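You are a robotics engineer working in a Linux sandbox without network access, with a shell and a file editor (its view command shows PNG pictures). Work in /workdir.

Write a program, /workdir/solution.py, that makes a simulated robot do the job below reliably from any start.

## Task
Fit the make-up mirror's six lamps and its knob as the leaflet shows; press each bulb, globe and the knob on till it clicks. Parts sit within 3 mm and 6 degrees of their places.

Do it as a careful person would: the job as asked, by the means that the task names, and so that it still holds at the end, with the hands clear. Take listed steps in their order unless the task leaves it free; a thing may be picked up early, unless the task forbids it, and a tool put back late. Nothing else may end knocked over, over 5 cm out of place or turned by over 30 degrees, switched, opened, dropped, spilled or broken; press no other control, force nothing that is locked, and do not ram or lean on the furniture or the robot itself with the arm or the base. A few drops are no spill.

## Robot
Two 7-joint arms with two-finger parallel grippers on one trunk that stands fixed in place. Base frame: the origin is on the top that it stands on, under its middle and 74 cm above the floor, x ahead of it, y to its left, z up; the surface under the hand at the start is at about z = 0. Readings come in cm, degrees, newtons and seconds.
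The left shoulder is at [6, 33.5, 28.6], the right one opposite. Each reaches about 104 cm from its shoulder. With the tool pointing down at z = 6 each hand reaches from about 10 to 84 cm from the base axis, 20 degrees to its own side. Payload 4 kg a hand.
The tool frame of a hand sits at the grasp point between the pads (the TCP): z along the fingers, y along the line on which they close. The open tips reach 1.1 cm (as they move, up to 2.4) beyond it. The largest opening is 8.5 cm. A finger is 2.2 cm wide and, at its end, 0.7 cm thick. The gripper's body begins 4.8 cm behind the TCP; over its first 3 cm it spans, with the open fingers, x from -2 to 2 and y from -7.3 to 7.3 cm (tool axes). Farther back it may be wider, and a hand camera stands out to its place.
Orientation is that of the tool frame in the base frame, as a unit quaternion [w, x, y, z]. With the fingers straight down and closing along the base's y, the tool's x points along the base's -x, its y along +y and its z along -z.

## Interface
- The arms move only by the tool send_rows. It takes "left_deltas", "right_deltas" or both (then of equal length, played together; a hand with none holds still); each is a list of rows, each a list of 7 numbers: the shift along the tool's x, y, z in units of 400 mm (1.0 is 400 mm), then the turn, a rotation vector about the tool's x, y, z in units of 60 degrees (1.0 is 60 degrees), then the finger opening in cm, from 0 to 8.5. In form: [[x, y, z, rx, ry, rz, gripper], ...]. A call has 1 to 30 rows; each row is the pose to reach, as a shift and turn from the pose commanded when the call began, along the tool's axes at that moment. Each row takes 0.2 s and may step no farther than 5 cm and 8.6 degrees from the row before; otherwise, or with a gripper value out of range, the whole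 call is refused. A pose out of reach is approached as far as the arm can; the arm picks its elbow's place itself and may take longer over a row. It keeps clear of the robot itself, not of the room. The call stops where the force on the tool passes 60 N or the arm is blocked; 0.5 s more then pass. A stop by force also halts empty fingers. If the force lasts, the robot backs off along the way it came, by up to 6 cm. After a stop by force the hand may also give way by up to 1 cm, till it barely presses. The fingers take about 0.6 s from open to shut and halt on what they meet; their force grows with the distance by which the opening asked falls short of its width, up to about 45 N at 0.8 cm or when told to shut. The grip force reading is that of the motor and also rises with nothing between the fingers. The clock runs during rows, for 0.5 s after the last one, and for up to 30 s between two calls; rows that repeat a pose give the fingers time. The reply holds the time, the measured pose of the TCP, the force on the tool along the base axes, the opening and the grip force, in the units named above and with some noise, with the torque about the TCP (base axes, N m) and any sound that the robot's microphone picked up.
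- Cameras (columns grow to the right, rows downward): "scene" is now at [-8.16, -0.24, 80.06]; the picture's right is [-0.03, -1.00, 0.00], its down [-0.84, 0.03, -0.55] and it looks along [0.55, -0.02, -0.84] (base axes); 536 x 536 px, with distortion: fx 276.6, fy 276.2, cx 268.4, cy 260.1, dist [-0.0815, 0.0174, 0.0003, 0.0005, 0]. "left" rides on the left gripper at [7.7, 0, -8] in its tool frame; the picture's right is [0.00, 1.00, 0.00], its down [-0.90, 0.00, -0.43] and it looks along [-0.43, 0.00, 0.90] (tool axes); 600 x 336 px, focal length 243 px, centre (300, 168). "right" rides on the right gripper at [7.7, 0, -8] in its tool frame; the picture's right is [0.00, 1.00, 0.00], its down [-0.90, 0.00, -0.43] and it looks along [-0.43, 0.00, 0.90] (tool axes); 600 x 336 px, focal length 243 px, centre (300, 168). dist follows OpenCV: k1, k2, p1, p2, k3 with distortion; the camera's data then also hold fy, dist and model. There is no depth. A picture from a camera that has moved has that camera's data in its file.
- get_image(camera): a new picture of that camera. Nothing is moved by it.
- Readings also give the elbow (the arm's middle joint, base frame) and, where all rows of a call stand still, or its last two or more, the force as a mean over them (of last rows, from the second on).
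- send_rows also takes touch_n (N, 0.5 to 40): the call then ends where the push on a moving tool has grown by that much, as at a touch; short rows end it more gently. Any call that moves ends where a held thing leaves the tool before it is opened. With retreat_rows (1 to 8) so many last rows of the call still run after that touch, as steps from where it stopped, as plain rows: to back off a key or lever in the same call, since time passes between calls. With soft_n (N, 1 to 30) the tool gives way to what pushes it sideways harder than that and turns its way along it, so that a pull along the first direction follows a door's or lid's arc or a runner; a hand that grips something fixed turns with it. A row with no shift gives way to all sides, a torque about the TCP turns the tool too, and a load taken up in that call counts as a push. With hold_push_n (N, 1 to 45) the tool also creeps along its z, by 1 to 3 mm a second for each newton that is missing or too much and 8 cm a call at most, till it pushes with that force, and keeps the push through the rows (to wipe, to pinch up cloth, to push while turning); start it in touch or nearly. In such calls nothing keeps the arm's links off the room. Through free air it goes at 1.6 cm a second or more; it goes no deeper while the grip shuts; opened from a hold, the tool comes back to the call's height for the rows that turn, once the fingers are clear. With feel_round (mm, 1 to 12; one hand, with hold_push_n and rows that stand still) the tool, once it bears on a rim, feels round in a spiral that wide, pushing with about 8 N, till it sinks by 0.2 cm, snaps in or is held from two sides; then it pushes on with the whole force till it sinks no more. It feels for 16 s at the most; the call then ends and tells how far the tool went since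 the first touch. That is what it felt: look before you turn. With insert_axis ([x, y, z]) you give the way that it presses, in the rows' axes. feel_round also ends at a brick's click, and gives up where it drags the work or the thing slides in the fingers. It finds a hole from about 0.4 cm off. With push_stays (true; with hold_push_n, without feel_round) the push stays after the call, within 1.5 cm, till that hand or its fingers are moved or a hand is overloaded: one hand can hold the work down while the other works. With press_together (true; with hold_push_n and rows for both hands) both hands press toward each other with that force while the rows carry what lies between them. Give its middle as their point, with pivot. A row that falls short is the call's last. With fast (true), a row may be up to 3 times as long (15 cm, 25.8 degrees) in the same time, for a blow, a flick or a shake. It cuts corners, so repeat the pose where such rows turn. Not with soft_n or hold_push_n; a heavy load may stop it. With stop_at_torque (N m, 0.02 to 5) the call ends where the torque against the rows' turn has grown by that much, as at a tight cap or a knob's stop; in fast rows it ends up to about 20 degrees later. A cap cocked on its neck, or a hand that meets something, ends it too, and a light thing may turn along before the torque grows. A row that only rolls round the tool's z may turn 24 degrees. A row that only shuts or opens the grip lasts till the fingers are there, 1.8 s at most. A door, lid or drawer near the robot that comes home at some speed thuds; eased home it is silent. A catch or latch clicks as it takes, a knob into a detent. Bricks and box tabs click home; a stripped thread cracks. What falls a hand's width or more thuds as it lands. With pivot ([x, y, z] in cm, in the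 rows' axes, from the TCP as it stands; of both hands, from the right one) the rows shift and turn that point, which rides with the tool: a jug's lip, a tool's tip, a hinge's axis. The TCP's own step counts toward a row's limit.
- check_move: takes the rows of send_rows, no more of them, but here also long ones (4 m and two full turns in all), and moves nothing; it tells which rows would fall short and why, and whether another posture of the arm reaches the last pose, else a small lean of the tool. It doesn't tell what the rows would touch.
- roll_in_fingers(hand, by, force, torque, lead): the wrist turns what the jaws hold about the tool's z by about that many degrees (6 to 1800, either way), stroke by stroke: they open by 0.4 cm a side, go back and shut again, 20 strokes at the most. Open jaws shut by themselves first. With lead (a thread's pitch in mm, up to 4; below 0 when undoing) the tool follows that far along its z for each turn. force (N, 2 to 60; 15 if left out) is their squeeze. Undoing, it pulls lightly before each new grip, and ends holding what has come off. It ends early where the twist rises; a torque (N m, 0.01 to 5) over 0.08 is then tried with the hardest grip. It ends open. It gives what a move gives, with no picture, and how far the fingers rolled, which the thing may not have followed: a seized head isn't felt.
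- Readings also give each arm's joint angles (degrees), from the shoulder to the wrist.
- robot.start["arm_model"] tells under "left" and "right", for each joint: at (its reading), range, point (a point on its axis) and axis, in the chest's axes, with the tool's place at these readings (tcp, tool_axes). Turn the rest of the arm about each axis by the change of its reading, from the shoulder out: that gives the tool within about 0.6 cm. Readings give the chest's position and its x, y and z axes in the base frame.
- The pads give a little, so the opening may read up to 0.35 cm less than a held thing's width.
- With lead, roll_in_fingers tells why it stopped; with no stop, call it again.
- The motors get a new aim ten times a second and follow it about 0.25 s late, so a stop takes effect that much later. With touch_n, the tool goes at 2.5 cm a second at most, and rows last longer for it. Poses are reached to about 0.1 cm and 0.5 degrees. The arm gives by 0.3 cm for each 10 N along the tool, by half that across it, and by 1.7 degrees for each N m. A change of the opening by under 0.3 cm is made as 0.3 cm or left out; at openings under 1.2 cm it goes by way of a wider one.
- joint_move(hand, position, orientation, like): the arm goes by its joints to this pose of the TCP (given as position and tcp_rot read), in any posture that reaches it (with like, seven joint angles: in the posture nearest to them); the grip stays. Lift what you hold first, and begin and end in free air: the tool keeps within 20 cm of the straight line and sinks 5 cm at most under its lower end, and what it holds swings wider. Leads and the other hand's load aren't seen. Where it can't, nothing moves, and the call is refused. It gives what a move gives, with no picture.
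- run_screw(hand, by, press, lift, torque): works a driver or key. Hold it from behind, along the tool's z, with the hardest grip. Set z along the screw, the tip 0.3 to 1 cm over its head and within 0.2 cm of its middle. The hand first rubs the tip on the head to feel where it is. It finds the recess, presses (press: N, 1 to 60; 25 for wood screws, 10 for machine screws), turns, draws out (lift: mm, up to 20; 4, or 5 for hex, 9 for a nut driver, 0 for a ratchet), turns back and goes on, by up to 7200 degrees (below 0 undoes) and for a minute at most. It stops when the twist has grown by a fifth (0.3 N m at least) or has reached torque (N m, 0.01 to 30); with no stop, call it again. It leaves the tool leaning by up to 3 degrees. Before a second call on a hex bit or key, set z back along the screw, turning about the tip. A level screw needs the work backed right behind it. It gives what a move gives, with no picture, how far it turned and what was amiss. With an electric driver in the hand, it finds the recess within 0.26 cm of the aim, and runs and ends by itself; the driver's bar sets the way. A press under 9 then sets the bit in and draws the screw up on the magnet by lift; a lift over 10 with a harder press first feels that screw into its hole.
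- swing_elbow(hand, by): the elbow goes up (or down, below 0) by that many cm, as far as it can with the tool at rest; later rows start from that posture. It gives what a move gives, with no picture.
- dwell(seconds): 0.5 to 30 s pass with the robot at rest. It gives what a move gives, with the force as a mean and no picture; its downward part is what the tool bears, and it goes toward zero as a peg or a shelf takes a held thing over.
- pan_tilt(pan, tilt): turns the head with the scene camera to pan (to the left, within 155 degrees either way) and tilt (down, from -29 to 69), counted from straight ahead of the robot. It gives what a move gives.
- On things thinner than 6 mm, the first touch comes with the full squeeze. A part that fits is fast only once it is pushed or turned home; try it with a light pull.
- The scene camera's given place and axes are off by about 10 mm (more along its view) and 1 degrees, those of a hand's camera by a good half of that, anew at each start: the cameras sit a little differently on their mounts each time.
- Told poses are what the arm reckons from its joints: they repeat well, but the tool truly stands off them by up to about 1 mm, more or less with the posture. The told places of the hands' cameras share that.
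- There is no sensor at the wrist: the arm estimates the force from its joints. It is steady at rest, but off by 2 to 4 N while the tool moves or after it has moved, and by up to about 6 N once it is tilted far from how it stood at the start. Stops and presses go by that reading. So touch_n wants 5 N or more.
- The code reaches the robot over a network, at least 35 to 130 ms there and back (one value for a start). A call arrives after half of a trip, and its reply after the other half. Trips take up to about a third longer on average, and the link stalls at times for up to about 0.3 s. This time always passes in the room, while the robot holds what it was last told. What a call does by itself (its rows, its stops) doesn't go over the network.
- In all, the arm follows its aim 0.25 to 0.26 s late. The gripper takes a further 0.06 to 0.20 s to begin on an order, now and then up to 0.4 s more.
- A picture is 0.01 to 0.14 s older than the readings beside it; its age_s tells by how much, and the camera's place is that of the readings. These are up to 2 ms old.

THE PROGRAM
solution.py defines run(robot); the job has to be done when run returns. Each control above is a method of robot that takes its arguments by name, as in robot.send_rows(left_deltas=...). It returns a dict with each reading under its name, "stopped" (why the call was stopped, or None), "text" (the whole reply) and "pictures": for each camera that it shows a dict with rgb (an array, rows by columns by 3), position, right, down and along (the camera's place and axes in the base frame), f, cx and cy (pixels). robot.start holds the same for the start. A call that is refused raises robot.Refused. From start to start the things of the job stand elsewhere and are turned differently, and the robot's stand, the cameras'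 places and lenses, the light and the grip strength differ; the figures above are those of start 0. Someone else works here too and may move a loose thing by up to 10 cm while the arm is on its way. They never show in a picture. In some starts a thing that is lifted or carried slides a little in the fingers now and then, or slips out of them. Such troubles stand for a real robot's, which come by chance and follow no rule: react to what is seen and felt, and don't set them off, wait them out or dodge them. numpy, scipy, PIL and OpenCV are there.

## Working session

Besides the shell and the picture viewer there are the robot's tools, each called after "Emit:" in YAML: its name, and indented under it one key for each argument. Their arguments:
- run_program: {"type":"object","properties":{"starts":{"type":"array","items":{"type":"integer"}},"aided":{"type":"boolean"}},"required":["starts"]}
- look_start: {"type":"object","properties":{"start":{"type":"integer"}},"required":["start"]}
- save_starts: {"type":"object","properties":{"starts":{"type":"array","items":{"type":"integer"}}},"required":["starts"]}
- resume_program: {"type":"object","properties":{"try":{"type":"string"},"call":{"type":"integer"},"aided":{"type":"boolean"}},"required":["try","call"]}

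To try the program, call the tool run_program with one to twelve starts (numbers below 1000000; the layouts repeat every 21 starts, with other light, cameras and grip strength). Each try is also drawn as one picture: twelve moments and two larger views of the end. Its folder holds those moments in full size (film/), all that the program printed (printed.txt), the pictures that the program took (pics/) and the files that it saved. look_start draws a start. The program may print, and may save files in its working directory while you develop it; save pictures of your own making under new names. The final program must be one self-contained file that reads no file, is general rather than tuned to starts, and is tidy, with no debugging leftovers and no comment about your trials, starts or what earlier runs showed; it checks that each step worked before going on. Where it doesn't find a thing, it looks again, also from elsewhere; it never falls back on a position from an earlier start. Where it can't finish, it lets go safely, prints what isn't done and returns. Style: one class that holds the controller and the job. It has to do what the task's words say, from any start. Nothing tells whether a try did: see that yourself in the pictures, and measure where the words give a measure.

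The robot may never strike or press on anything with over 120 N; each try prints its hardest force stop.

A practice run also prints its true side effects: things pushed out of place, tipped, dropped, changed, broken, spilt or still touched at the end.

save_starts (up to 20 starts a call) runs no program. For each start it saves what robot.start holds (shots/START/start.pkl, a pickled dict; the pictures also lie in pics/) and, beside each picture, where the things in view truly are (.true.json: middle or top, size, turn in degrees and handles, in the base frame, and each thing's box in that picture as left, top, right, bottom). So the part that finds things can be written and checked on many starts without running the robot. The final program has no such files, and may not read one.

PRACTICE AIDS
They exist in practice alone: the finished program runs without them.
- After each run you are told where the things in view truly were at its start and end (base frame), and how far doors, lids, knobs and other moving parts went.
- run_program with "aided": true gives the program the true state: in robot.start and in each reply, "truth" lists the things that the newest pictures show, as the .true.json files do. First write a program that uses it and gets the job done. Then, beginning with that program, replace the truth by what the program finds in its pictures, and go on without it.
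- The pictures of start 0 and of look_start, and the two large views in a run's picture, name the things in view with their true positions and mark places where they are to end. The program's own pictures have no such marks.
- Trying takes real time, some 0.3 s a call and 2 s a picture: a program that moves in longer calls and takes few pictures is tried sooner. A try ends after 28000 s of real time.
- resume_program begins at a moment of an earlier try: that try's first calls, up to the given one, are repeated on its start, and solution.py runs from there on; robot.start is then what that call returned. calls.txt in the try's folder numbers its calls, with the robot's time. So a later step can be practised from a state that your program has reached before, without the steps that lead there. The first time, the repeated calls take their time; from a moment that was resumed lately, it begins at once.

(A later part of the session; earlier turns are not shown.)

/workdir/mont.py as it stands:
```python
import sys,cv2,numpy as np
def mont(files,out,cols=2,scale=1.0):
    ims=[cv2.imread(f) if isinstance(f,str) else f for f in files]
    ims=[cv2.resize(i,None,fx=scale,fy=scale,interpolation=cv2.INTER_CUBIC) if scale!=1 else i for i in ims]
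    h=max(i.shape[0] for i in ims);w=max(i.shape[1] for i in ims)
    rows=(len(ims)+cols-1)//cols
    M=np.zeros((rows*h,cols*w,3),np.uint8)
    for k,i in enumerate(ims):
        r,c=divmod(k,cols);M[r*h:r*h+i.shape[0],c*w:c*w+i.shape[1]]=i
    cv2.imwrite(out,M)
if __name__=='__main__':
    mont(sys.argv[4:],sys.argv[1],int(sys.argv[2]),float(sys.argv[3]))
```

```bash
cd /workdir; python3 - <<'E'
import json,glob
for s in range(21):
    T={}
    for c in ['scene','left','right']:
        for t in json.load(open(f'shots/{s}/pics/000_{c}.true.json'))['things']:
            T[(t['name'],tuple(t['centre']))]=t
    print(s, set(k[0] for k in T)-{'lamp collar','plug-in bulb','opal globe'})
    for n in ['plug-in bulb']:
        print('   ',[(t['centre'],t['yaw'],t['tilt']) for t in T.values() if t['name']==n])
    print('   other tilts',[(t['name'],t['centre'],t['tilt']) for t in T.values() if t['name']!='plug-in bulb' and t['tilt']>2])
E
python3 mont.py v/a.png 3 1 $(for i in 9 10 11 12 13 14 15 16 17 18 19 20; do echo shots/$i/pics/000_left.png; done)
```

```text
0 set()
    [([36.1, -31.7, 2.6], -177.0, 0), ([43.6, -31.3, 2.6], -177.0, 0), ([51.1, -30.9, 2.6], -177.0, 0), ([29.1, 27.0, 0.8], 75.0, 91), ([56.7, 18.5, 1.3], -172.0, 91)]
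   other tilts []
1 set()
    [([36.5, -31.3, 2.6], 180.0, 0), ([44.0, -31.3, 2.6], 180.0, 0), ([51.5, -31.3, 2.6], 180.0, 0), ([34.3, 22.5, 1.3], -149.0, 91), ([53.0, 17.1, 1.3], -107.0, 91)]
   other tilts []
2 set()
    [([36.5, -31.3, 2.6], 180.0, 0), ([44.0, -31.3, 2.6], 180.0, 0), ([51.5, -31.3, 2.6], 180.0, 0), ([36.5, 19.3, 2.6], 180.0, 0), ([55.1, 20.5, 1.3], 10.0, 91)]
   other tilts []
3 set()
    [([36.5, -31.3, 2.6], -180.0, 0), ([44.0, -31.3, 2.6], 180.0, 0), ([51.5, -31.3, 2.6], -180.0, 0), ([20.8, 21.7, 0.8], 11.0, 91), ([59.1, 19.1, 1.3], 109.0, 91)]
   other tilts []
4 set()
    [([36.5, -21.3, 2.6], -180.0, 0), ([44.0, -21.3, 2.6], 180.0, 0), ([51.5, -21.3, 2.6], -180.0, 0), ([26.8, 34.1, 0.8], 117.0, 91), ([40.9, 27.9, 1.3], -134.0, 91)]
   other tilts []
5 set()
    [([36.5, -26.3, 2.6], 179.0, 0), ([44.0, -26.4, 2.6], 179.0, 0), ([51.5, -26.5, 2.6], 179.0, 0), ([22.3, 32.6, 0.8], 155.0, 91), ([48.3, 24.3, 1.3], 114.0, 91)]
   other tilts []
6 set()
    [([36.5, -31.3, 2.6], 180.0, 0), ([44.0, -31.3, 2.6], 180.0, 0), ([51.5, -31.3, 2.6], 180.0, 0), ([36.5, 19.3, 2.6], 180.0, 0), ([63.7, 20.0, 0.8], 12.0, 91)]
   other tilts []
7 set()
    [([29.2, -45.2, 0.8], -69.0, 91), ([44.7, -31.9, 2.6], -180.0, 0), ([52.2, -31.8, 2.6], -180.0, 0), ([36.5, 19.3, 2.6], 180.0, 0), ([60.3, 30.7, 1.3], -29.0, 91)]
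   other tilts []
8 set()
    [([36.5, -31.3, 2.6], 180.0, 0), ([44.0, -31.3, 2.6], 180.0, 0), ([51.5, -31.3, 2.6], 180.0, 0), ([36.5, 19.3, 2.6], 180.0, 0), ([40.7, 20.4, 1.3], -80.0, 91)]
   other tilts []
9 set()
    [([38.0, -31.3, 2.6], 178.0, 0), ([45.4, -31.7, 2.6], 178.0, 0), ([52.9, -32.0, 2.6], 178.0, 0), ([26.6, 24.0, 0.8], 167.0, 91), ([55.3, 20.0, 1.3], 62.0, 91)]
   other tilts []
10 set()
    [([37.1, -31.3, 2.6], -179.0, 0), ([44.6, -31.2, 2.6], -179.0, 0), ([52.1, -31.1, 2.6], -179.0, 0), ([30.4, 23.5, 0.8], 146.0, 91), ([33.8, 34.5, 1.3], 158.0, 91)]
   other tilts []
11 set()
    [([38.1, -21.7, 2.6], 179.0, 0), ([45.6, -21.8, 2.6], 179.0, 0), ([53.1, -21.9, 2.6], 179.0, 0), ([27.8, 32.6, 0.8], 149.0, 91), ([45.9, 30.8, 1.3], 4.0, 91)]
   other tilts []
12 set()
    [([36.0, -32.4, 2.6], -179.0, 0), ([43.5, -32.3, 2.6], -179.0, 0), ([51.0, -32.3, 2.6], -179.0, 0), ([36.5, 19.3, 2.6], 180.0, 0), ([55.2, 17.1, 1.3], -83.0, 91)]
   other tilts []
13 set()
    [([36.5, -21.3, 2.6], 180.0, 0), ([44.0, -21.3, 2.6], 180.0, 0), ([51.5, -21.3, 2.6], 180.0, 0), ([26.6, 34.1, 0.8], 154.0, 91), ([58.3, 31.2, 1.3], 120.0, 91)]
   other tilts []
14 set()
    [([36.5, -31.3, 2.6], -180.0, 0), ([44.0, -31.3, 2.6], 180.0, 0), ([51.5, -31.3, 2.6], -180.0, 0), ([26.7, 26.9, 0.8], -30.0, 91), ([34.3, 34.7, 1.3], 3.0, 91)]
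   other tilts []
15 set()
    [([38.7, -21.6, 2.6], 178.0, 0), ([46.2, -21.8, 2.6], 178.0, 0), ([53.7, -22.0, 2.6], 178.0, 0), ([33.4, 34.6, 1.3], 172.0, 91), ([48.4, 27.8, 1.3], -111.0, 91)]
   other tilts []
16 set()
    [([36.6, -21.5, 2.6], 178.0, 0), ([44.1, -21.7, 2.6], 178.0, 0), ([51.6, -22.0, 2.6], 178.0, 0), ([36.5, 29.3, 2.6], 180.0, 0), ([41.7, 27.7, 1.3], -119.0, 91)]
   other tilts []
17 set()
    [([35.8, -32.0, 2.6], 179.0, 0), ([43.3, -32.1, 2.6], 179.0, 0), ([50.8, -32.1, 2.6], 179.0, 0), ([25.8, 24.3, 0.8], 144.0, 91), ([60.6, 18.6, 1.3], -171.0, 91)]
   other tilts []
18 set()
    [([38.4, -31.6, 2.6], -180.0, 0), ([45.9, -31.5, 2.6], -180.0, 0), ([53.4, -31.5, 2.6], -180.0, 0), ([29.2, 22.8, 0.8], 32.0, 91), ([47.7, 18.8, 1.3], 74.0, 91)]
   other tilts []
19 set()
    [([36.5, -31.3, 2.6], -180.0, 0), ([44.0, -31.3, 2.6], 180.0, 0), ([51.5, -31.3, 2.6], -180.0, 0), ([23.5, 27.9, 0.8], 51.0, 91), ([42.0, 22.0, 1.3], 118.0, 91)]
   other tilts []
20 set()
    [([36.5, -26.3, 2.6], -180.0, 0), ([44.0, -26.3, 2.6], 180.0, 0), ([51.5, -26.3, 2.6], -180.0, 0), ([28.2, 28.7, 0.8], -165.0, 91), ([55.8, 24.1, 1.3], -135.0, 91)]
   other tilts []
```

View /workdir/v/a.png

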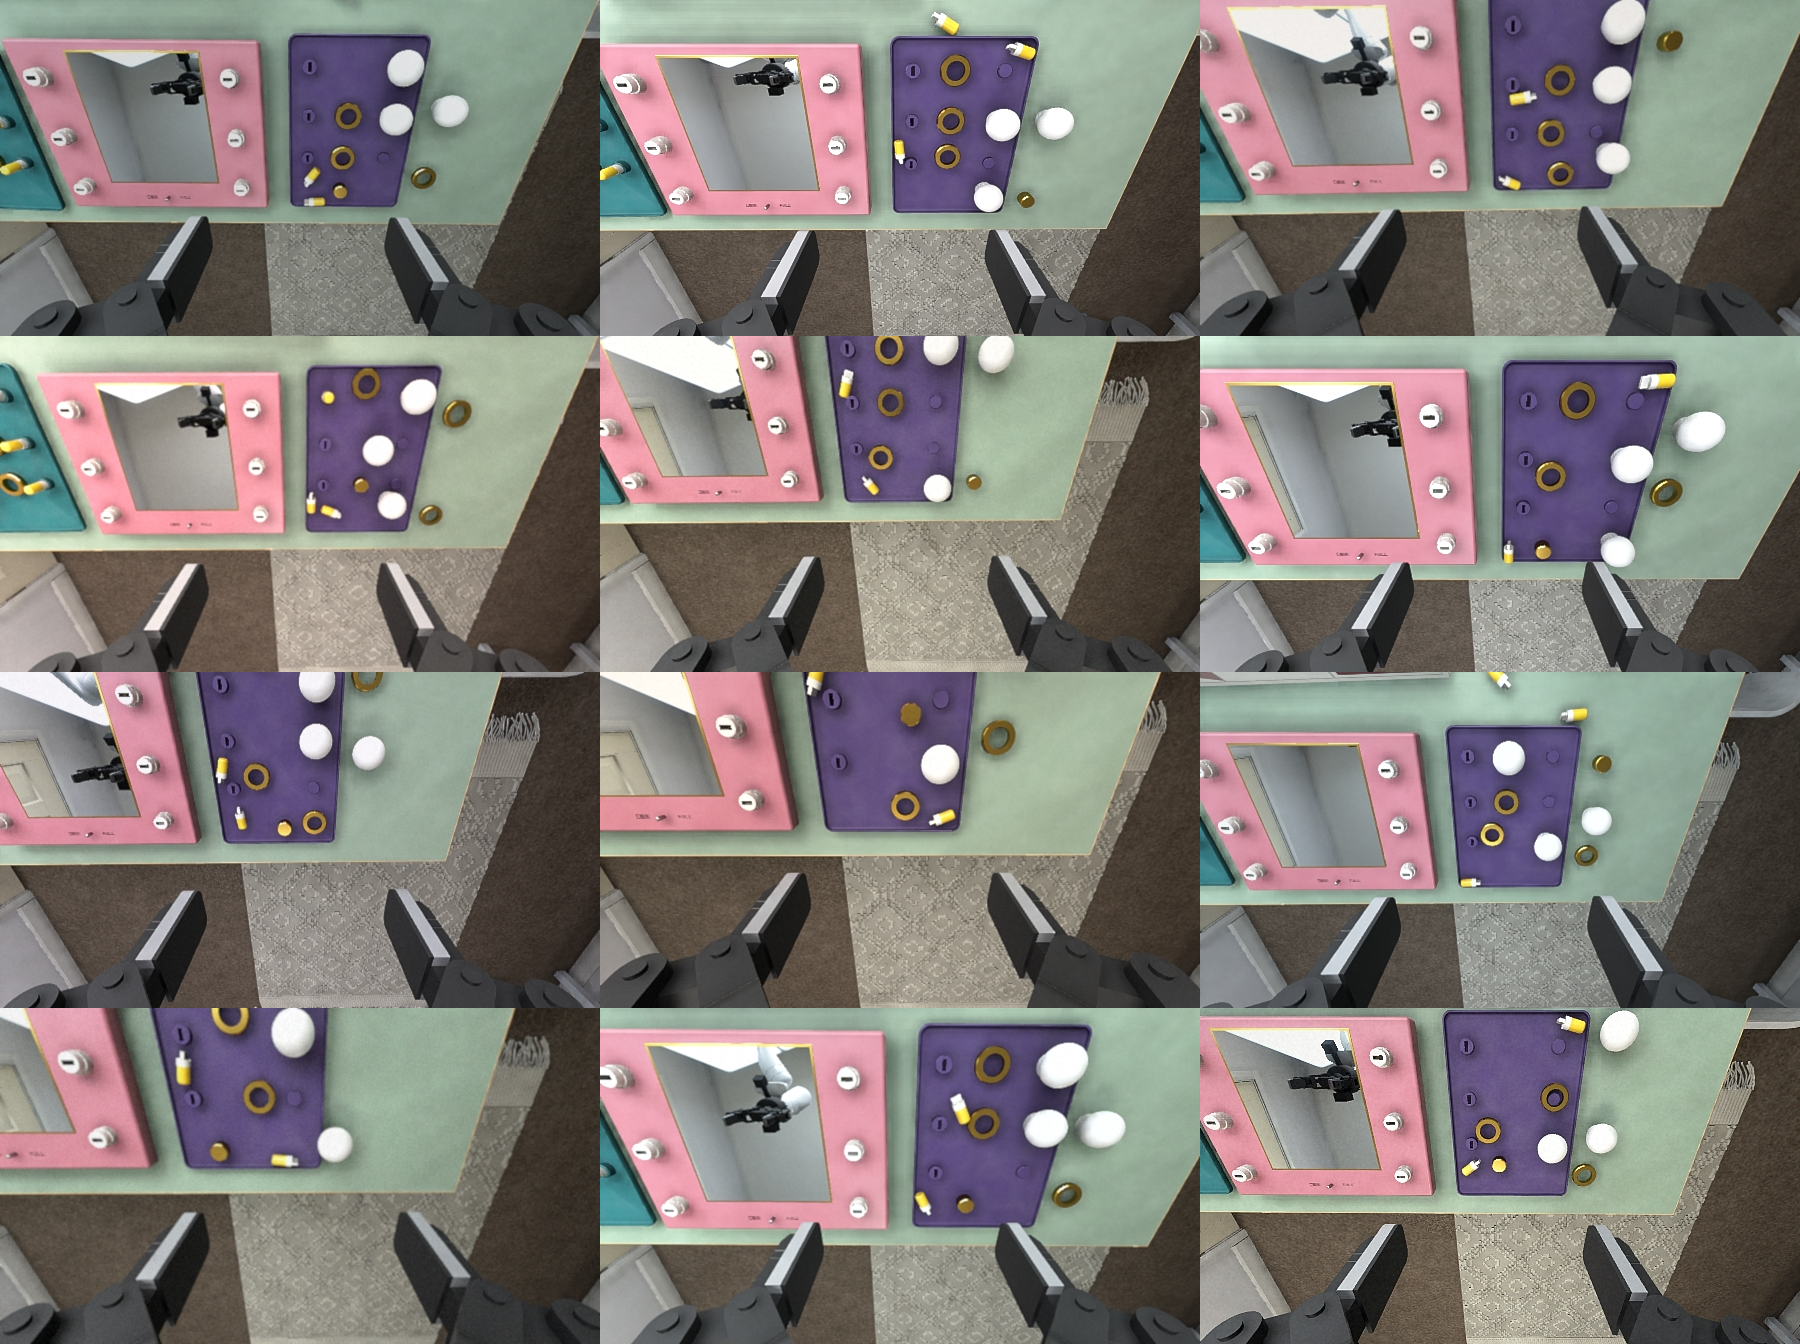

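```bash
cd /workdir; cat > base.py <<'E'
import numpy as np, cv2, pickle
from scipy.spatial.transform import Rotation as Rot
np.set_printoptions(precision=2,suppress=True,linewidth=200)
DOWN=np.diag([-1.,1.,-1.])
def rz(a): return Rot.from_euler('z',a,degrees=True).as_matrix()
def ry(a): return Rot.from_euler('y',a,degrees=True).as_matrix()
def rx(a): return Rot.from_euler('x',a,degrees=True).as_matrix()
class B:
    def __init__(s,robot):
        s.r=robot; s.last=robot.start; s.g={'left':8.5,'right':8.5}; s.n=0
    def pose(s,h):
        q=s.last[h+'_tcp_rot']
        return np.array(s.last[h+'_position'],float),Rot.from_quat([q[1],q[2],q[3],q[0]]).as_matrix()
    def go(s,h,p=None,R=None,g=None,step=3.5,ang=8,hold=0,**k):
        p0,R0=s.pose(h)
        p=p0 if p is None else np.array(p,float); R=R0 if R is None else R
        if g is not None: s.g[h]=g
        d=R0.T@(p-p0); w=Rot.from_matrix(R0.T@R).as_rotvec(degrees=True)
        n=int(max(1,np.ceil(np.linalg.norm(d)/step),np.ceil(np.linalg.norm(w)/ang)))
        rows=[[*(d*i/n/40),*(w*i/n/60),s.g[h]] for i in range(1,n+1)]
        rows+=[rows[-1]]*hold
        rows=[[float(v) for v in r] for r in rows]
        s.last=s.r.send_rows(**{h+'_deltas':rows[:30]},**k)
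        if len(rows)>30 and not s.last['stopped']: return s.go(h,p,R,g,step,ang,hold,**k)
        p1,R1=s.pose(h)
        print('go',h,p,'->',p1,'rot err',Rot.from_matrix(R1.T@R).magnitude()*57.3,'F',s.last[h+'_wrist_force'],'w',s.last[h+'_gripper_width'],s.last[h+'_gripper_force'],'q',s.last[h+'_joint angles'],s.last['stopped'],'t',s.last['t'],list(s.last.get('pictures',{})))
        return s.last
    def pic(s,c):
        r=s.r.get_image(camera=c); return r['pictures'][c]
E
cat base.py > solution.py; cat >> solution.py <<'E'
def run(robot):
    b=B(robot)
    print(robot.start.get('truth'))
    b.go('left',[42,40,35],DOWN)
    print(b.last['text'], b.last.keys())
    b.go('right',[45,-5,33],DOWN@np.eye(3))
    b.go('right',[45,-5,33],rz(90)@DOWN)
    b.go('right',[45,-5,33],rz(180)@DOWN)
    b.pic('right')
    b.go('right',[42,0,22],ry(35)@rz(180)@DOWN)
    b.pic('right')
    for y in (-12,0,12):
        b.go('right',[36,y,18],ry(40)@rz(180)@DOWN)
        r=robot.get_image(camera='right'); print(r['text'], r.keys())
E
```

```text
(no output)
```

Emit:
run_program:
  starts: [0]
  aided: true

```text
start 0: the program ran to its end; ended at 11 s after 13 calls; force stops 0; side effects: none; picture: runs/004_start0/film.png
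truly, at the start (base frame, cm): lamp collar middle [36.4, -37.9, 1.0], turned 93.0 degrees; lamp collar middle [43.9, -37.5, 1.0], turned 93.0 degrees; lamp collar middle [51.4, -37.1, 1.0], turned 93.0 degrees; lamp collar middle [36.5, 25.5, 1.0], turned 90.0 degrees; lamp collar middle [45.4, 41.3, 0.5], turned -136.0 degrees; lamp collar middle [51.5, 25.5, 1.0], turned 90.0 degrees; plug-in bulb middle [36.1, -31.7, 2.6], turned -177.0 degrees; opal globe middle [36.8, -45.3, 3.2], turned 93.0 degrees; plug-in bulb middle [43.6, -31.3, 2.6], turned -177.0 degrees; opal globe middle [44.3, -44.9, 3.2], turned 93.0 degrees; plug-in bulb middle [51.1, -30.9, 2.6], turned -177.0 degrees; opal globe middle [51.8, -44.5, 3.2], turned 93.0 degrees; plug-in bulb middle [29.1, 27.0, 0.8], turned 75.0 degrees; opal globe middle [37.2, 42.5, 2.7], turned -60.0 degrees; plug-in bulb middle [56.7, 18.5, 1.3], turned -172.0 degrees; opal globe middle [44.6, 26.5, 3.2], turned -81.0 degrees
truly, at the end (base frame, cm): lamp collar middle [36.4, -37.9, 1.0], turned 93.0 degrees; lamp collar middle [43.9, -37.5, 1.0], turned 93.0 degrees; lamp collar middle [51.4, -37.1, 1.0], turned 93.0 degrees; lamp collar middle [36.5, 25.5, 1.0], turned 90.0 degrees; lamp collar middle [45.4, 41.3, 0.5], turned -136.0 degrees; lamp collar middle [51.5, 25.5, 1.0], turned 90.0 degrees; plug-in bulb middle [36.1, -31.7, 2.6], turned -177.0 degrees; opal globe middle [36.8, -45.3, 3.2], turned 93.0 degrees; plug-in bulb middle [43.6, -31.3, 2.6], turned -177.0 degrees; opal globe middle [44.3, -44.9, 3.2], turned 93.0 degrees; plug-in bulb middle [51.1, -30.9, 2.6], turned -177.0 degrees; opal globe middle [51.8, -44.5, 3.2], turned 93.0 degrees; plug-in bulb middle [29.1, 27.0, 0.8],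 turned 75.0 degrees; opal globe middle [37.2, 42.5, 2.7], turned -60.0 degrees; plug-in bulb middle [56.7, 18.5, 1.3], turned -172.0 degrees; opal globe middle [44.6, 26.5, 3.2], turned -81.0 degrees
-1.3, -0.9]
left_torque: [0.06, -0.32, -0.05]
left_gripper_width: 8.52
left_gripper_force: 0.0
left_joint angles: [-60.4, 16.4, -64.3, 88.9, 14.6, 83.9, 175.5]
left_elbow: [10.79, 43.29, 69.12]
right_position: [36.51, -9.09, 33.27]
right_tcp_rot: [0.0, 0.001, 1.0, 0.0]
right_wrist_force: [0.0, -0.1, 0.0]
right_torque: [0.01, 0.0, -0.01]
right_gripper_width: 8.52
right_gripper_force: 0.1
right_joint angles: [21.9, 11.9, -20.0, 89.1, 4.1, 79.7, 137.7]
right_elbow: [14.1, -30.41, 69.8]
left joints allow a turn about the tool's z of: [40.0, -360.0]
chest position: [-0.0, 0.02, 28.57]
chest axes: [[1.0, 0.0001, 0.0], [-0.0001, 1.0, 0.0], [0.0, 0.0, 1.0]]
head pan, tilt: [-1.7, 56.8] dict_keys(['stopped', 'text', 't', 'left_position', 'left_tcp_rot', 'left_wrist_force', 'left_torque', 'left_gripper_width', 'left_gripper_force', 'left_joint angles', 'left_elbow', 'right_position', 'right_tcp_rot', 'right_wrist_force', 'right_torque', 'right_gripper_width', 'right_gripper_force', 'right_joint angles', 'right_elbow', "left joints allow a turn about the tool's z of", 'chest position', 'chest axes', 'head pan, tilt', 'truth', 'pictures'])
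go right [45. -5. 33.] -> [45.02 -5.01 33.01] rot err 0.11459996180002292 F [1.7, 1.7, 1.3] w 8.52 0.0 q [23.8, 24.9, -19.2, 71.8, 8.0, 84.7, 137.9] None t 3.7 []
go right [45. -5. 33.] -> [44.91 -5.03 32.95] rot err 9.251794130612609 F [1.8, 0.3, -0.1] w 8.52 0.0 q [2.7, 62.1, -112.2, 71.7, 67.7, 117.4, 175.3] None t 7.0 []
go right [45. -5. 33.] -> [44.8  -4.93 32.87] rot err 98.76788723799393 F [2.8, -0.3, 2.1] w 8.52 0.1 q [2.8, 62.1, -112.2, 71.9, 67.7, 117.3, 175.6] None t 7.7 []
go right [42.  0. 22.] -> [44.6  -4.91 32.7 ] rot err 102.54101931642191 F [2.4, 0.3, 1.9] w 8.52 0.1 q [2.4, 62.4, -112.6, 72.8, 67.5, 116.7, 175.5] None t 8.5 []
go right [ 36. -12.  18.] -> [44.44 -4.96 32.57] rot err 102.90671656944625 F [2.0, 0.3, 0.5] w 8.52 0.1 q [2.2, 63.3, -114.2, 73.7, 68.2, 117.2, 175.3] None t 9.3 []
taken dict_keys(['stopped', 'text', 'taken', 'truth', 'pictures'])
go right [36.  0. 18.] -> [44.27 -4.96 32.36] rot err 102.34634802411188 F [2.4, 1.2, 2.0] w 8.52 0.2 q [2.2, 63.6, -114.2, 73.9, 67.9, 117.2, 175.5] None t 10.1 []
taken dict_keys(['stopped', 'text', 'taken', 'truth', 'pictures'])
go right [36. 12. 18.] -> [44.08 -4.76 32.09] rot err 101.49036646264847 F [2.6, -0.3, 1.7] w 8.52 0.0 q [2.6, 64.6, -115.5, 74.6, 68.8, 117.6, 175.4] None t 10.9 []
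taken dict_keys(['stopped', 'text', 'taken', 'truth', 'pictures'])
```

```bash
cd /workdir; cat base.py > solution.py; cat >> solution.py <<'E'
def run(robot):
    b=B(robot)
    b.go('left',[42,40,35],rz(-60)@DOWN)
    b.go('right',[45,-5,33],rz(-90)@DOWN)
    b.go('right',[45,-5,33],rz(180)@DOWN)
    b.pic('right')
    b.go('right',[42,0,22],ry(35)@rz(180)@DOWN)
    b.pic('right')
    for y in (-12,0,12):
        b.go('right',[34,y,16],ry(40)@rz(180)@DOWN)
        b.pic('right')
    b.pic('scene')
E
```

```text
(no output)
```

Emit:
run_program:
  starts: [0]

```text
start 0: the program ran to its end; ended at 15 s after 13 calls; force stops 0; side effects: none; picture: runs/005_start0/film.png
truly, at the start (base frame, cm): lamp collar middle [36.4, -37.9, 1.0], turned 93.0 degrees; lamp collar middle [43.9, -37.5, 1.0], turned 93.0 degrees; lamp collar middle [51.4, -37.1, 1.0], turned 93.0 degrees; lamp collar middle [36.5, 25.5, 1.0], turned 90.0 degrees; lamp collar middle [45.4, 41.3, 0.5], turned -136.0 degrees; lamp collar middle [51.5, 25.5, 1.0], turned 90.0 degrees; plug-in bulb middle [36.1, -31.7, 2.6], turned -177.0 degrees; opal globe middle [36.8, -45.3, 3.2], turned 93.0 degrees; plug-in bulb middle [43.6, -31.3, 2.6], turned -177.0 degrees; opal globe middle [44.3, -44.9, 3.2], turned 93.0 degrees; plug-in bulb middle [51.1, -30.9, 2.6], turned -177.0 degrees; opal globe middle [51.8, -44.5, 3.2], turned 93.0 degrees; plug-in bulb middle [29.1, 27.0, 0.8], turned 75.0 degrees; opal globe middle [37.2, 42.5, 2.7], turned -60.0 degrees; plug-in bulb middle [56.7, 18.5, 1.3], turned -172.0 degrees; opal globe middle [44.6, 26.5, 3.2], turned -81.0 degrees
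truly, at the end (base frame, cm): lamp collar middle [43.9, -37.5, 1.0], turned 93.0 degrees; lamp collar middle [51.4, -37.1, 1.0], turned 93.0 degrees; lamp collar middle [36.5, 25.5, 1.0], turned 90.0 degrees; lamp collar middle [45.4, 41.3, 0.5], turned -136.0 degrees; lamp collar middle [51.5, 25.5, 1.0], turned 90.0 degrees; plug-in bulb middle [36.1, -31.7, 2.6], turned -177.0 degrees; plug-in bulb middle [43.6, -31.3, 2.6], turned -177.0 degrees; plug-in bulb middle [51.1, -30.9, 2.6], turned -177.0 degrees; plug-in bulb middle [29.1, 27.0, 0.8], turned 75.0 degrees; opal globe middle [37.2, 42.5, 2.7], turned -60.0 degrees; plug-in bulb middle [56.7, 18.5, 1.3], turned -172.0 degrees; opal globe middle [44.6, 26.5, 3.2], turned -81.0 degrees; plug-in bulb middle [63.3, 22.2, 0.8], turned 11.0 degrees; opal globe middle [57.1, 33.4, 3.2], turned -147.0 degrees; dimmer knob middle [58.0, 25.5, 1.4], turned 90.0 degrees; mirror leaflet middle [17.3, -2.3, 13.3], turned 94.0 degrees
go left [42. 40. 35.] -> [42.05 37.56 34.95] rot err 6.618989736213318 F [-0.1, -1.5, -1.1] w 8.52 0.0 q [-50.0, 58.7, -122.6, 89.6, 54.2, 117.4, 175.4] None t 2.9 []
go right [45. -5. 33.] -> [44.98 -5.   32.96] rot err 0.2562916659686101 F [1.8, -0.6, 0.6] w 8.52 0.0 q [32.6, 23.7, -4.6, 72.3, 1.7, 84.2, 53.1] None t 5.9 []
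go right [45. -5. 33.] -> [45.02 -4.98 33.02] rot err 0.3437989686055649 F [0.4, 0.2, -0.6] w 8.52 0.2 q [44.6, 23.3, 14.5, 73.0, -5.7, 84.1, -30.8] None t 8.9 []
go right [42.  0. 22.] -> [41.99 -0.09 22.08] rot err 0.4938790083959678 F [3.9, 0.0, 0.6] w 8.52 0.1 q [34.6, 50.8, 7.7, 53.5, -22.1, 107.1, -28.4] None t 10.5 []
go right [ 34. -12.  16.] -> [ 33.95 -12.    16.  ] rot err 0.4135797158298163 F [2.4, -0.9, 0.2] w 8.52 0.1 q [28.8, 41.8, 8.9, 88.5, -18.9, 88.8, -13.1] None t 12.1 []
go right [34.  0. 16.] -> [33.99  0.03 15.89] rot err 0.3513253801957365 F [3.2, -0.7, 0.3] w 8.52 0.1 q [37.5, 48.8, 5.9, 73.5, -24.5, 93.8, -26.1] None t 13.6 []
go right [34. 12. 16.] -> [33.94 12.04 15.97] rot err 0.351325380195741 F [2.3, -1.8, -0.8] w 8.52 0.0 q [44.5, 59.3, 3.6, 50.1, -29.1, 101.8, -39.7] None t 15.0 []
```

```bash
cd /workdir; ls runs/005_start0 runs/005_start0/*/; cat runs/005_start0/calls.txt | cut -c1-200; python3 mont.py v/a.png 2 1.6 runs/005_start0/pics/*right.png
```

```text
runs/005_start0:
calls.txt
film
film.png
pics
printed.txt
solution.py

runs/005_start0/film/:
00_0s.png
01_0s.png
02_6s.png
03_6s.png
04_6s.png
05_12s.png
06_12s.png
07_15s.png
08_15s.png
09_15s.png
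10_15s.png
11_15s.png

runs/005_start0/pics/:
000_left.json
000_left.png
000_right.json
000_right.png
000_scene.json
000_scene.png
005_right.json
005_right.png
007_right.json
007_right.png
010_right.json
010_right.png
012_right.json
012_right.png
014_right.json
014_right.png
015_scene.json
015_scene.png
1 2.9 s send_rows
2 5.9 s send_rows
3 8.9 s send_rows
4 8.9 s get_image
5 10.5 s send_rows
6 10.5 s get_image
7 12.1 s send_rows
8 12.1 s get_image
9 13.6 s send_rows
10 13.7 s get_image
11 15.0 s send_rows
12 15.1 s get_image
13 15.1 s get_image
```

View /workdir/v/a.png

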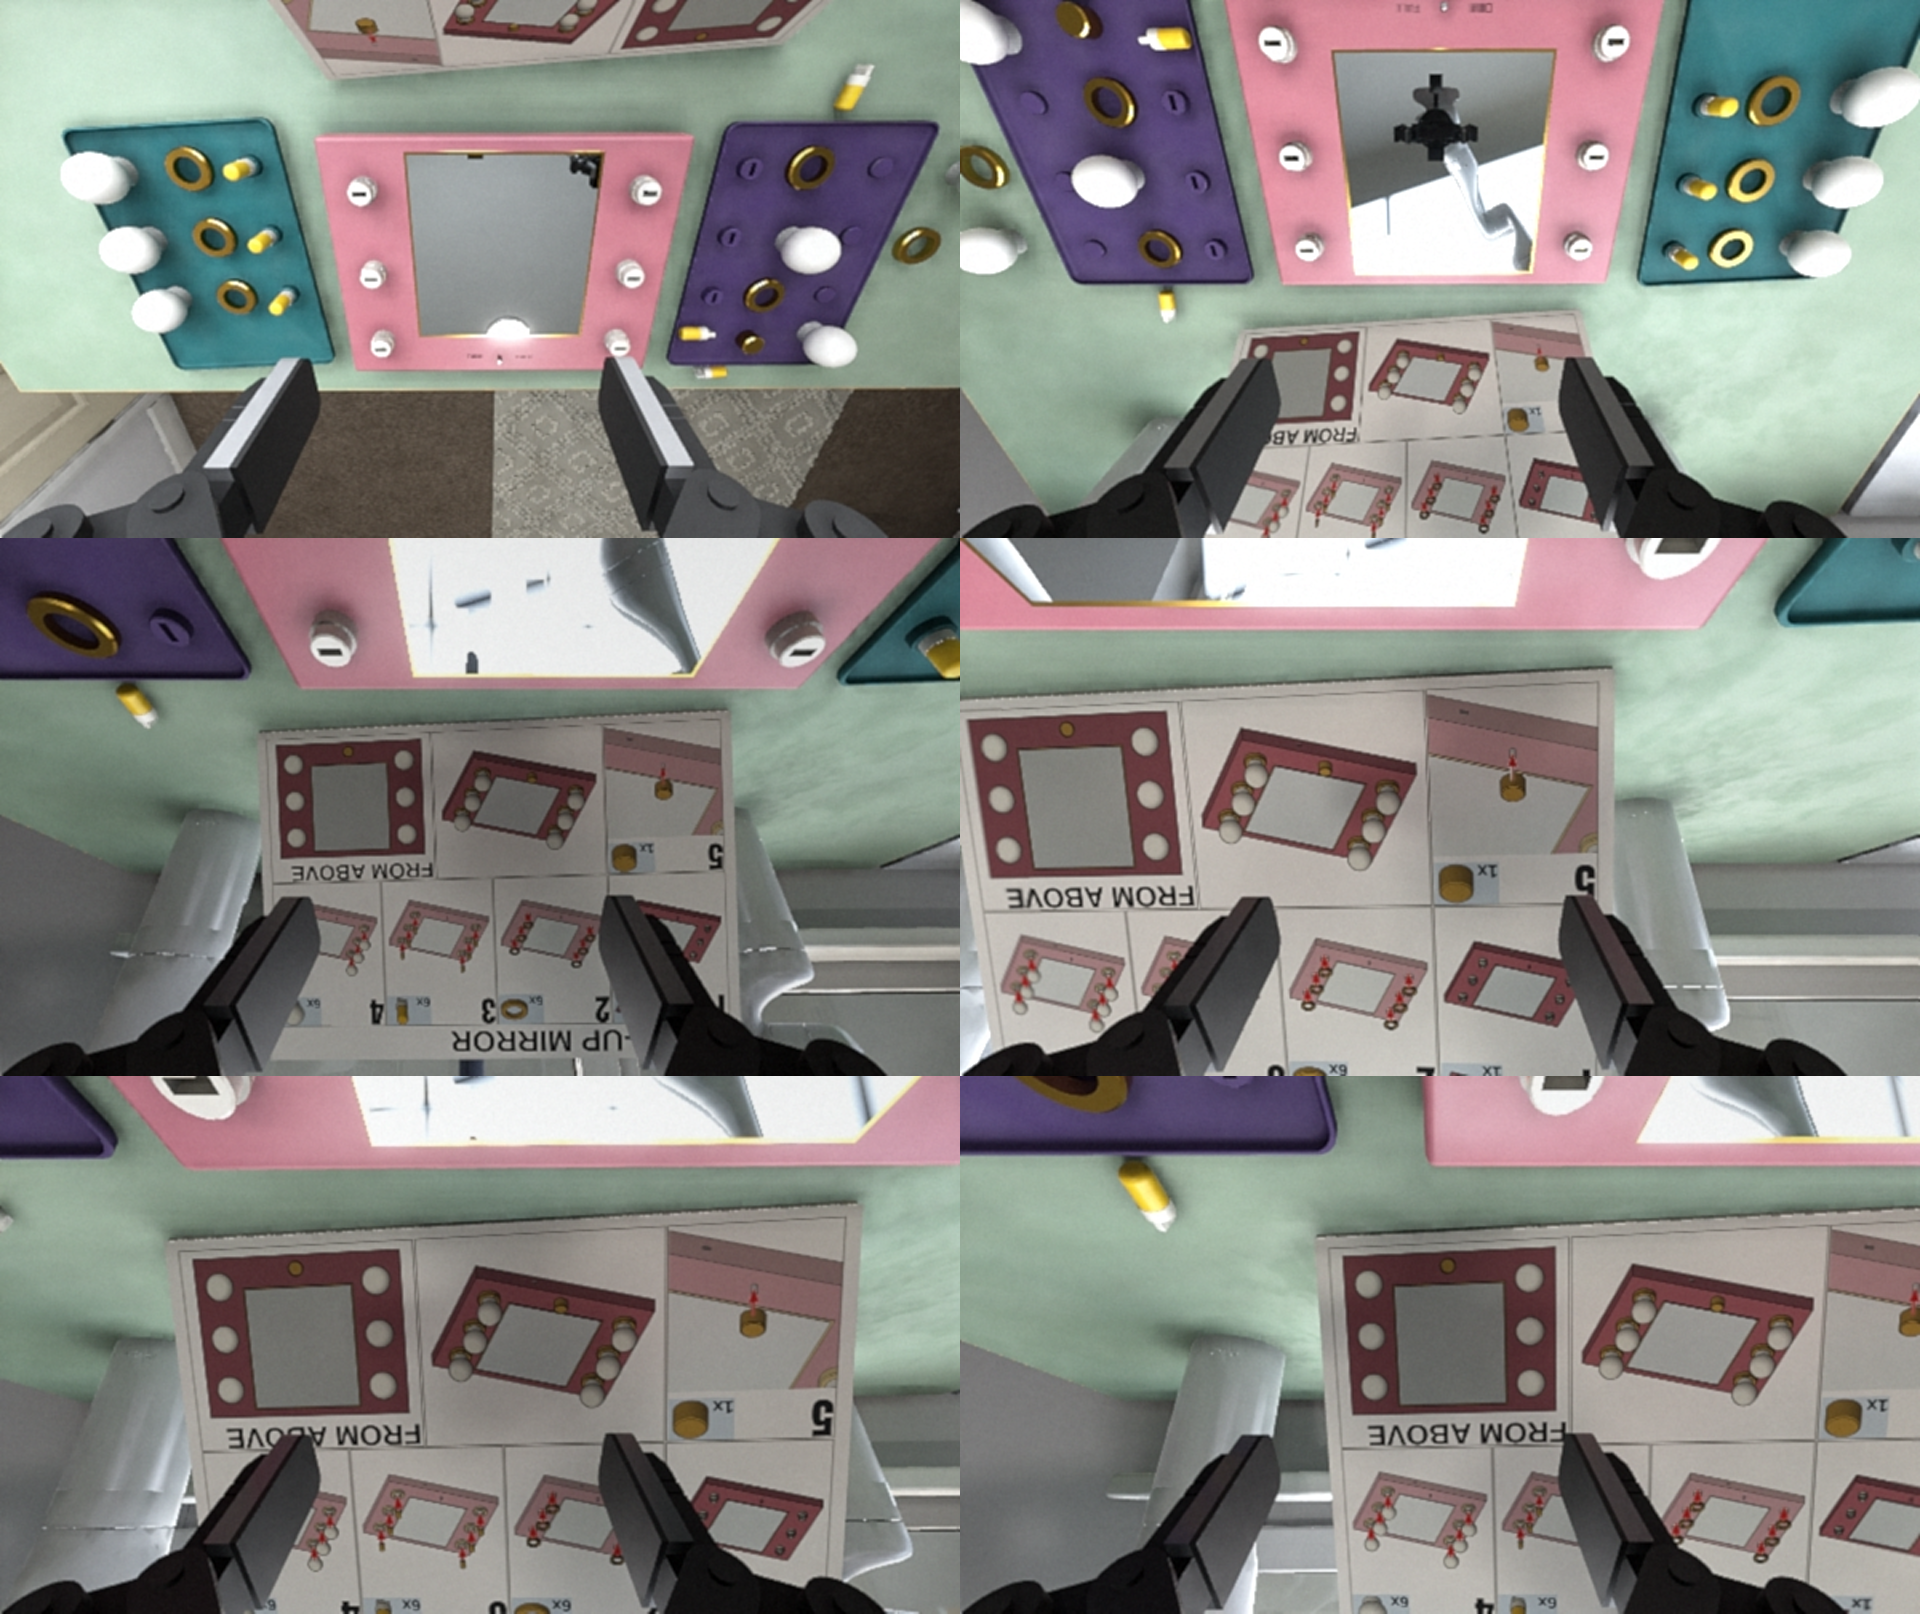

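View /workdir/runs/005_start0/film.png

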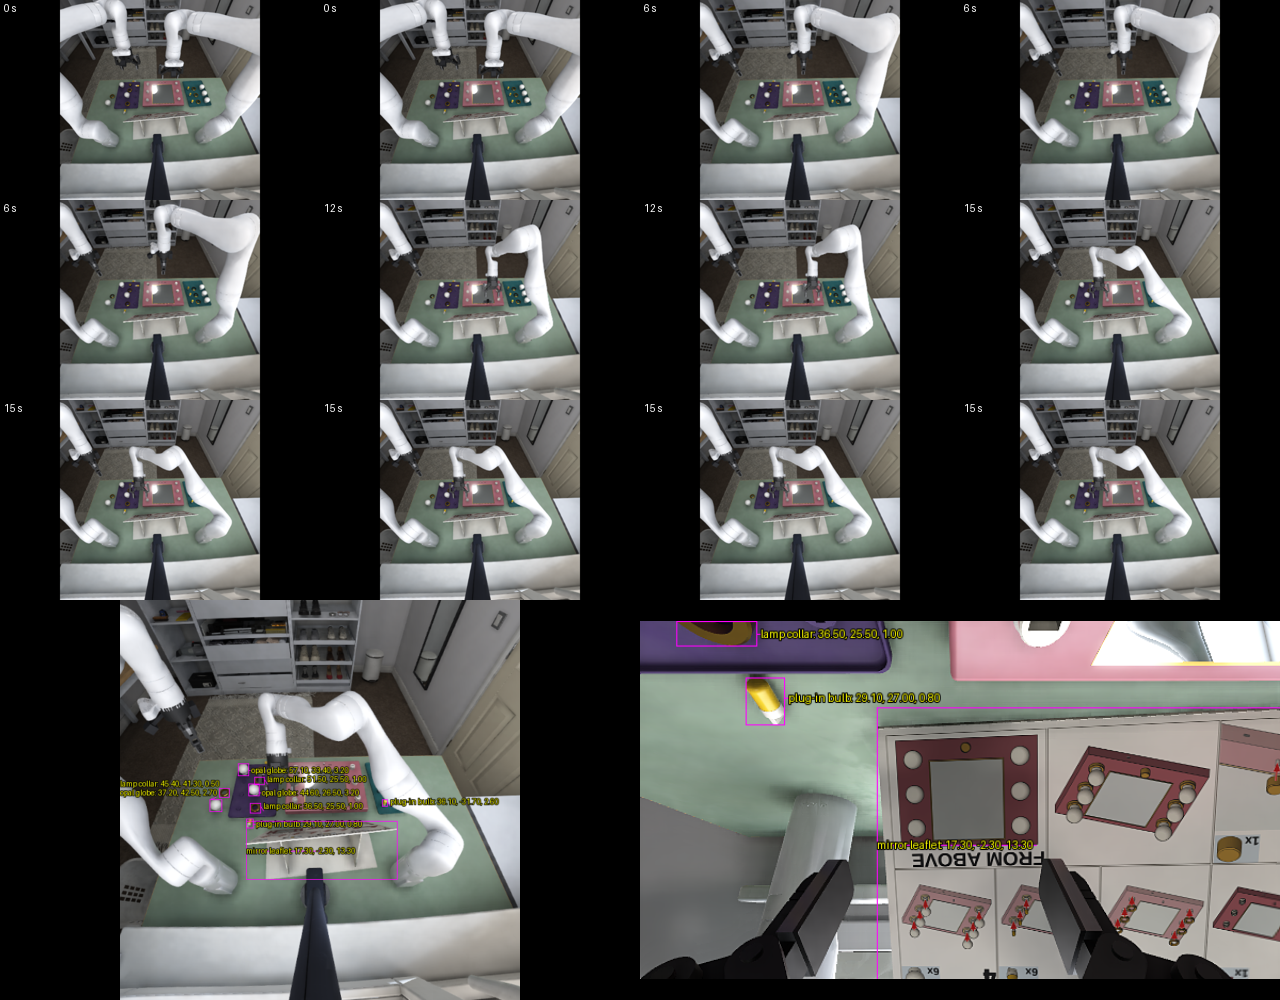

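```bash
cd /workdir; cat >> base.py <<'E'
    def aim(s,h,target,dist,yaw,tilt,g=None):
        # camera looks at target from dist; tilt = tool tilt (fingers swing away from the camera side)
        R=rz(yaw)@ry(-tilt)@DOWN
        al=R@np.array([-0.43,0,0.903]); dn=R@np.array([-0.903,0,-0.43])
        c=np.array(target,float)-dist*(al-0.15*dn)
        p=c-R@np.array([7.7,0,-8])
        return p,R
E
cat base.py > solution.py; cat >> solution.py <<'E'
def run(robot):
    b=B(robot)
    b.go('left',[42,40,35],rz(60)@DOWN)
    b.go('right',[45,-5,33],rz(-90)@DOWN)
    b.go('right',[45,-5,33],rz(180)@DOWN)
    for y in (-12,0,10):
        b.go('right',[29,y,29],ry(35)@rz(180)@DOWN)
        b.pic('right')
    b.go('right',[45,-5,25],rz(180)@DOWN)
    def look(h,t,d,yaw,tilt):
        p,R=b.aim(h,t,d,yaw,tilt); b.go(h,p,R); print('TRUTH',robot.get_image(camera=h).get('truth'))
    look('right',[58,0,3],13,180,0)
    look('right',[58,0,3],12,180,35)
    look('right',[54,-11,4],13,180,0)
    look('right',[54,-11,4],13,180,40)
    b.go('right',[50,-30,25],rz(-90)@DOWN)
    look('right',[51.1,-31,2.5],13,-90,0)
    look('right',[51.1,-31,2.5],13,-90,40)
    look('right',[51.8,-44.5,3],16,-90,0)
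    b.go('right',[50,-40,25],rz(-180)@DOWN)
    look('right',[51.8,-44.5,3],14,-180,45)
    b.go('right',[45,-40,30],rz(-90)@DOWN)
    b.go('left',[50,25,25],rz(170)@DOWN)
    look('left',[58,25.5,1.4],12,180,0)
    look('left',[58,25.5,1.4],12,180,35)
    look('left',[63.3,22.2,.8],12,180,0)
    look('left',[63.3,22.2,.8],12,180,35)
    b.go('left',[50,25,25],rz(90)@DOWN)
    look('left',[56.7,18.5,1.3],12,90,0)
    look('left',[36.5,20,1.3],12,90,0)
E
```

```text
(no output)
```

Emit:
run_program:
  starts: [0]
  aided: true

```text
start 0: the program ran to its end; ended at 63 s after 43 calls; force stops 0; side effects: none; picture: runs/006_start0/film.png
truly, at the start (base frame, cm): lamp collar middle [36.4, -37.9, 1.0], turned 93.0 degrees; lamp collar middle [43.9, -37.5, 1.0], turned 93.0 degrees; lamp collar middle [51.4, -37.1, 1.0], turned 93.0 degrees; lamp collar middle [36.5, 25.5, 1.0], turned 90.0 degrees; lamp collar middle [45.4, 41.3, 0.5], turned -136.0 degrees; lamp collar middle [51.5, 25.5, 1.0], turned 90.0 degrees; plug-in bulb middle [36.1, -31.7, 2.6], turned -177.0 degrees; opal globe middle [36.8, -45.3, 3.2], turned 93.0 degrees; plug-in bulb middle [43.6, -31.3, 2.6], turned -177.0 degrees; opal globe middle [44.3, -44.9, 3.2], turned 93.0 degrees; plug-in bulb middle [51.1, -30.9, 2.6], turned -177.0 degrees; opal globe middle [51.8, -44.5, 3.2], turned 93.0 degrees; plug-in bulb middle [29.1, 27.0, 0.8], turned 75.0 degrees; opal globe middle [37.2, 42.5, 2.7], turned -60.0 degrees; plug-in bulb middle [56.7, 18.5, 1.3], turned -172.0 degrees; opal globe middle [44.6, 26.5, 3.2], turned -81.0 degrees
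truly, at the end (base frame, cm): lamp collar middle [36.4, -37.9, 1.0], turned 93.0 degrees; lamp collar middle [43.9, -37.5, 1.0], turned 93.0 degrees; lamp collar middle [51.4, -37.1, 1.0], turned 93.0 degrees; lamp collar middle [36.5, 25.5, 1.0], turned 90.0 degrees; lamp collar middle [45.4, 41.3, 0.5], turned -136.0 degrees; lamp collar middle [51.5, 25.5, 1.0], turned 90.0 degrees; plug-in bulb middle [36.1, -31.7, 2.6], turned -177.0 degrees; opal globe middle [36.8, -45.3, 3.2], turned 93.0 degrees; plug-in bulb middle [43.6, -31.3, 2.6], turned -177.0 degrees; opal globe middle [44.3, -44.9, 3.2], turned 93.0 degrees; plug-in bulb middle [51.1, -30.9, 2.6], turned -177.0 degrees; opal globe middle [51.8, -44.5, 3.2], turned 93.0 degrees; plug-in bulb middle [29.1, 27.0, 0.8], turned 75.0 degrees; opal globe middle [37.2, 42.5, 2.7], turned -60.0 degrees; plug-in bulb middle [56.7, 18.5, 1.3], turned -172.0 degrees; opal globe middle [42.5, 27.6, 3.2], turned -138.0 degrees
ntre': [56.7, 18.5, 1.3], 'size': [1.6, 1.6, 3.9], 'yaw': -172.0, 'tilt': 91, 'foot_top_z': [0.3, 2.3]}, {'name': 'opal globe', 'centre': [44.6, 26.5, 3.2], 'size': [4.9, 4.9, 5.4], 'yaw': -81.0, 'tilt': 0, 'foot_top_z': [0.5, 5.9]}]
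go left [36.5  24.17  4.91] -> [36.54 24.2   4.94] rot err 0.3032481864972087 F [-0.9, -1.3, 0.1] w 8.52 0.2 q [1.9, 31.1, -18.8, 129.2, 25.3, 23.2, 48.6] None t 62.4 []
TRUTH [{'name': 'lamp collar', 'centre': [36.4, -37.9, 1.0], 'size': [4.4, 4.4, 1.0], 'yaw': 93.0, 'tilt': 0, 'foot_top_z': [0.5, 1.5]}, {'name': 'lamp collar', 'centre': [43.9, -37.5, 1.0], 'size': [4.4, 4.4, 1.0], 'yaw': 93.0, 'tilt': 0, 'foot_top_z': [0.5, 1.5]}, {'name': 'lamp collar', 'centre': [51.4, -37.1, 1.0], 'size': [4.4, 4.4, 1.0], 'yaw': 93.0, 'tilt': 0, 'foot_top_z': [0.5, 1.5]}, {'name': 'lamp collar', 'centre': [36.5, 25.5, 1.0], 'size': [4.4, 4.4, 1.0], 'yaw': 90.0, 'tilt': 0, 'foot_top_z': [0.5, 1.5]}, {'name': 'lamp collar', 'centre': [45.4, 41.3, 0.5], 'size': [4.4, 4.4, 1.0], 'yaw': -136.0, 'tilt': 0, 'foot_top_z': [0.0, 1.0]}, {'name': 'lamp collar', 'centre': [51.5, 25.5, 1.0], 'size': [4.4, 4.4, 1.0], 'yaw': 90.0, 'tilt': 0, 'foot_top_z': [0.5, 1.5]}, {'name': 'plug-in bulb', 'centre': [36.1, -31.7, 2.6], 'size': [1.6, 1.6, 3.9], 'yaw': -177.0, 'tilt': 0, 'foot_top_z': [0.6, 4.5]}, {'name': 'opal globe', 'centre': [36.8, -45.3, 3.2], 'size': [4.9, 4.9, 5.4], 'yaw': 93.0, 'tilt': 0, 'foot_top_z': [0.5, 5.9]}, {'name': 'plug-in bulb', 'centre': [43.6, -31.3, 2.6], 'size': [1.6, 1.6, 3.9], 'yaw': -177.0, 'tilt': 0, 'foot_top_z': [0.6, 4.5]}, {'name': 'opal globe', 'centre': [44.3, -44.9, 3.2], 'size': [4.9, 4.9, 5.4], 'yaw': 93.0, 'tilt': 0, 'foot_top_z': [0.5, 5.9]}, {'name': 'plug-in bulb', 'centre': [51.1, -30.9, 2.6], 'size': [1.6, 1.6, 3.9], 'yaw': -177.0, 'tilt': 0, 'foot_top_z': [0.6, 4.5]}, {'name': 'opal globe', 'centre': [51.8, -44.5, 3.2], 'size': [4.9, 4.9, 5.4], 'yaw': 93.0, 'tilt': 0, 'foot_top_z': [0.5, 5.9]}, {'name': 'plug-in bulb', 'centre': [29.1, 27.0, 0.8], 'size':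 [1.6, 1.6, 3.9], 'yaw': 75.0, 'tilt': 91, 'foot_top_z': [-0.2, 1.8]}, {'name': 'opal globe', 'centre': [37.2, 42.5, 2.7], 'size': [4.9, 4.9, 5.4], 'yaw': -60.0, 'tilt': 0, 'foot_top_z': [0.0, 5.4]}, {'name': 'plug-in bulb', 'centre': [56.7, 18.5, 1.3], 'size': [1.6, 1.6, 3.9], 'yaw': -172.0, 'tilt': 91, 'foot_top_z': [0.3, 2.3]}, {'name': 'opal globe', 'centre': [42.5, 27.6, 3.2], 'size': [4.9, 4.9, 5.4], 'yaw': -138.0, 'tilt': 0, 'foot_top_z': [0.5, 5.9]}]
```

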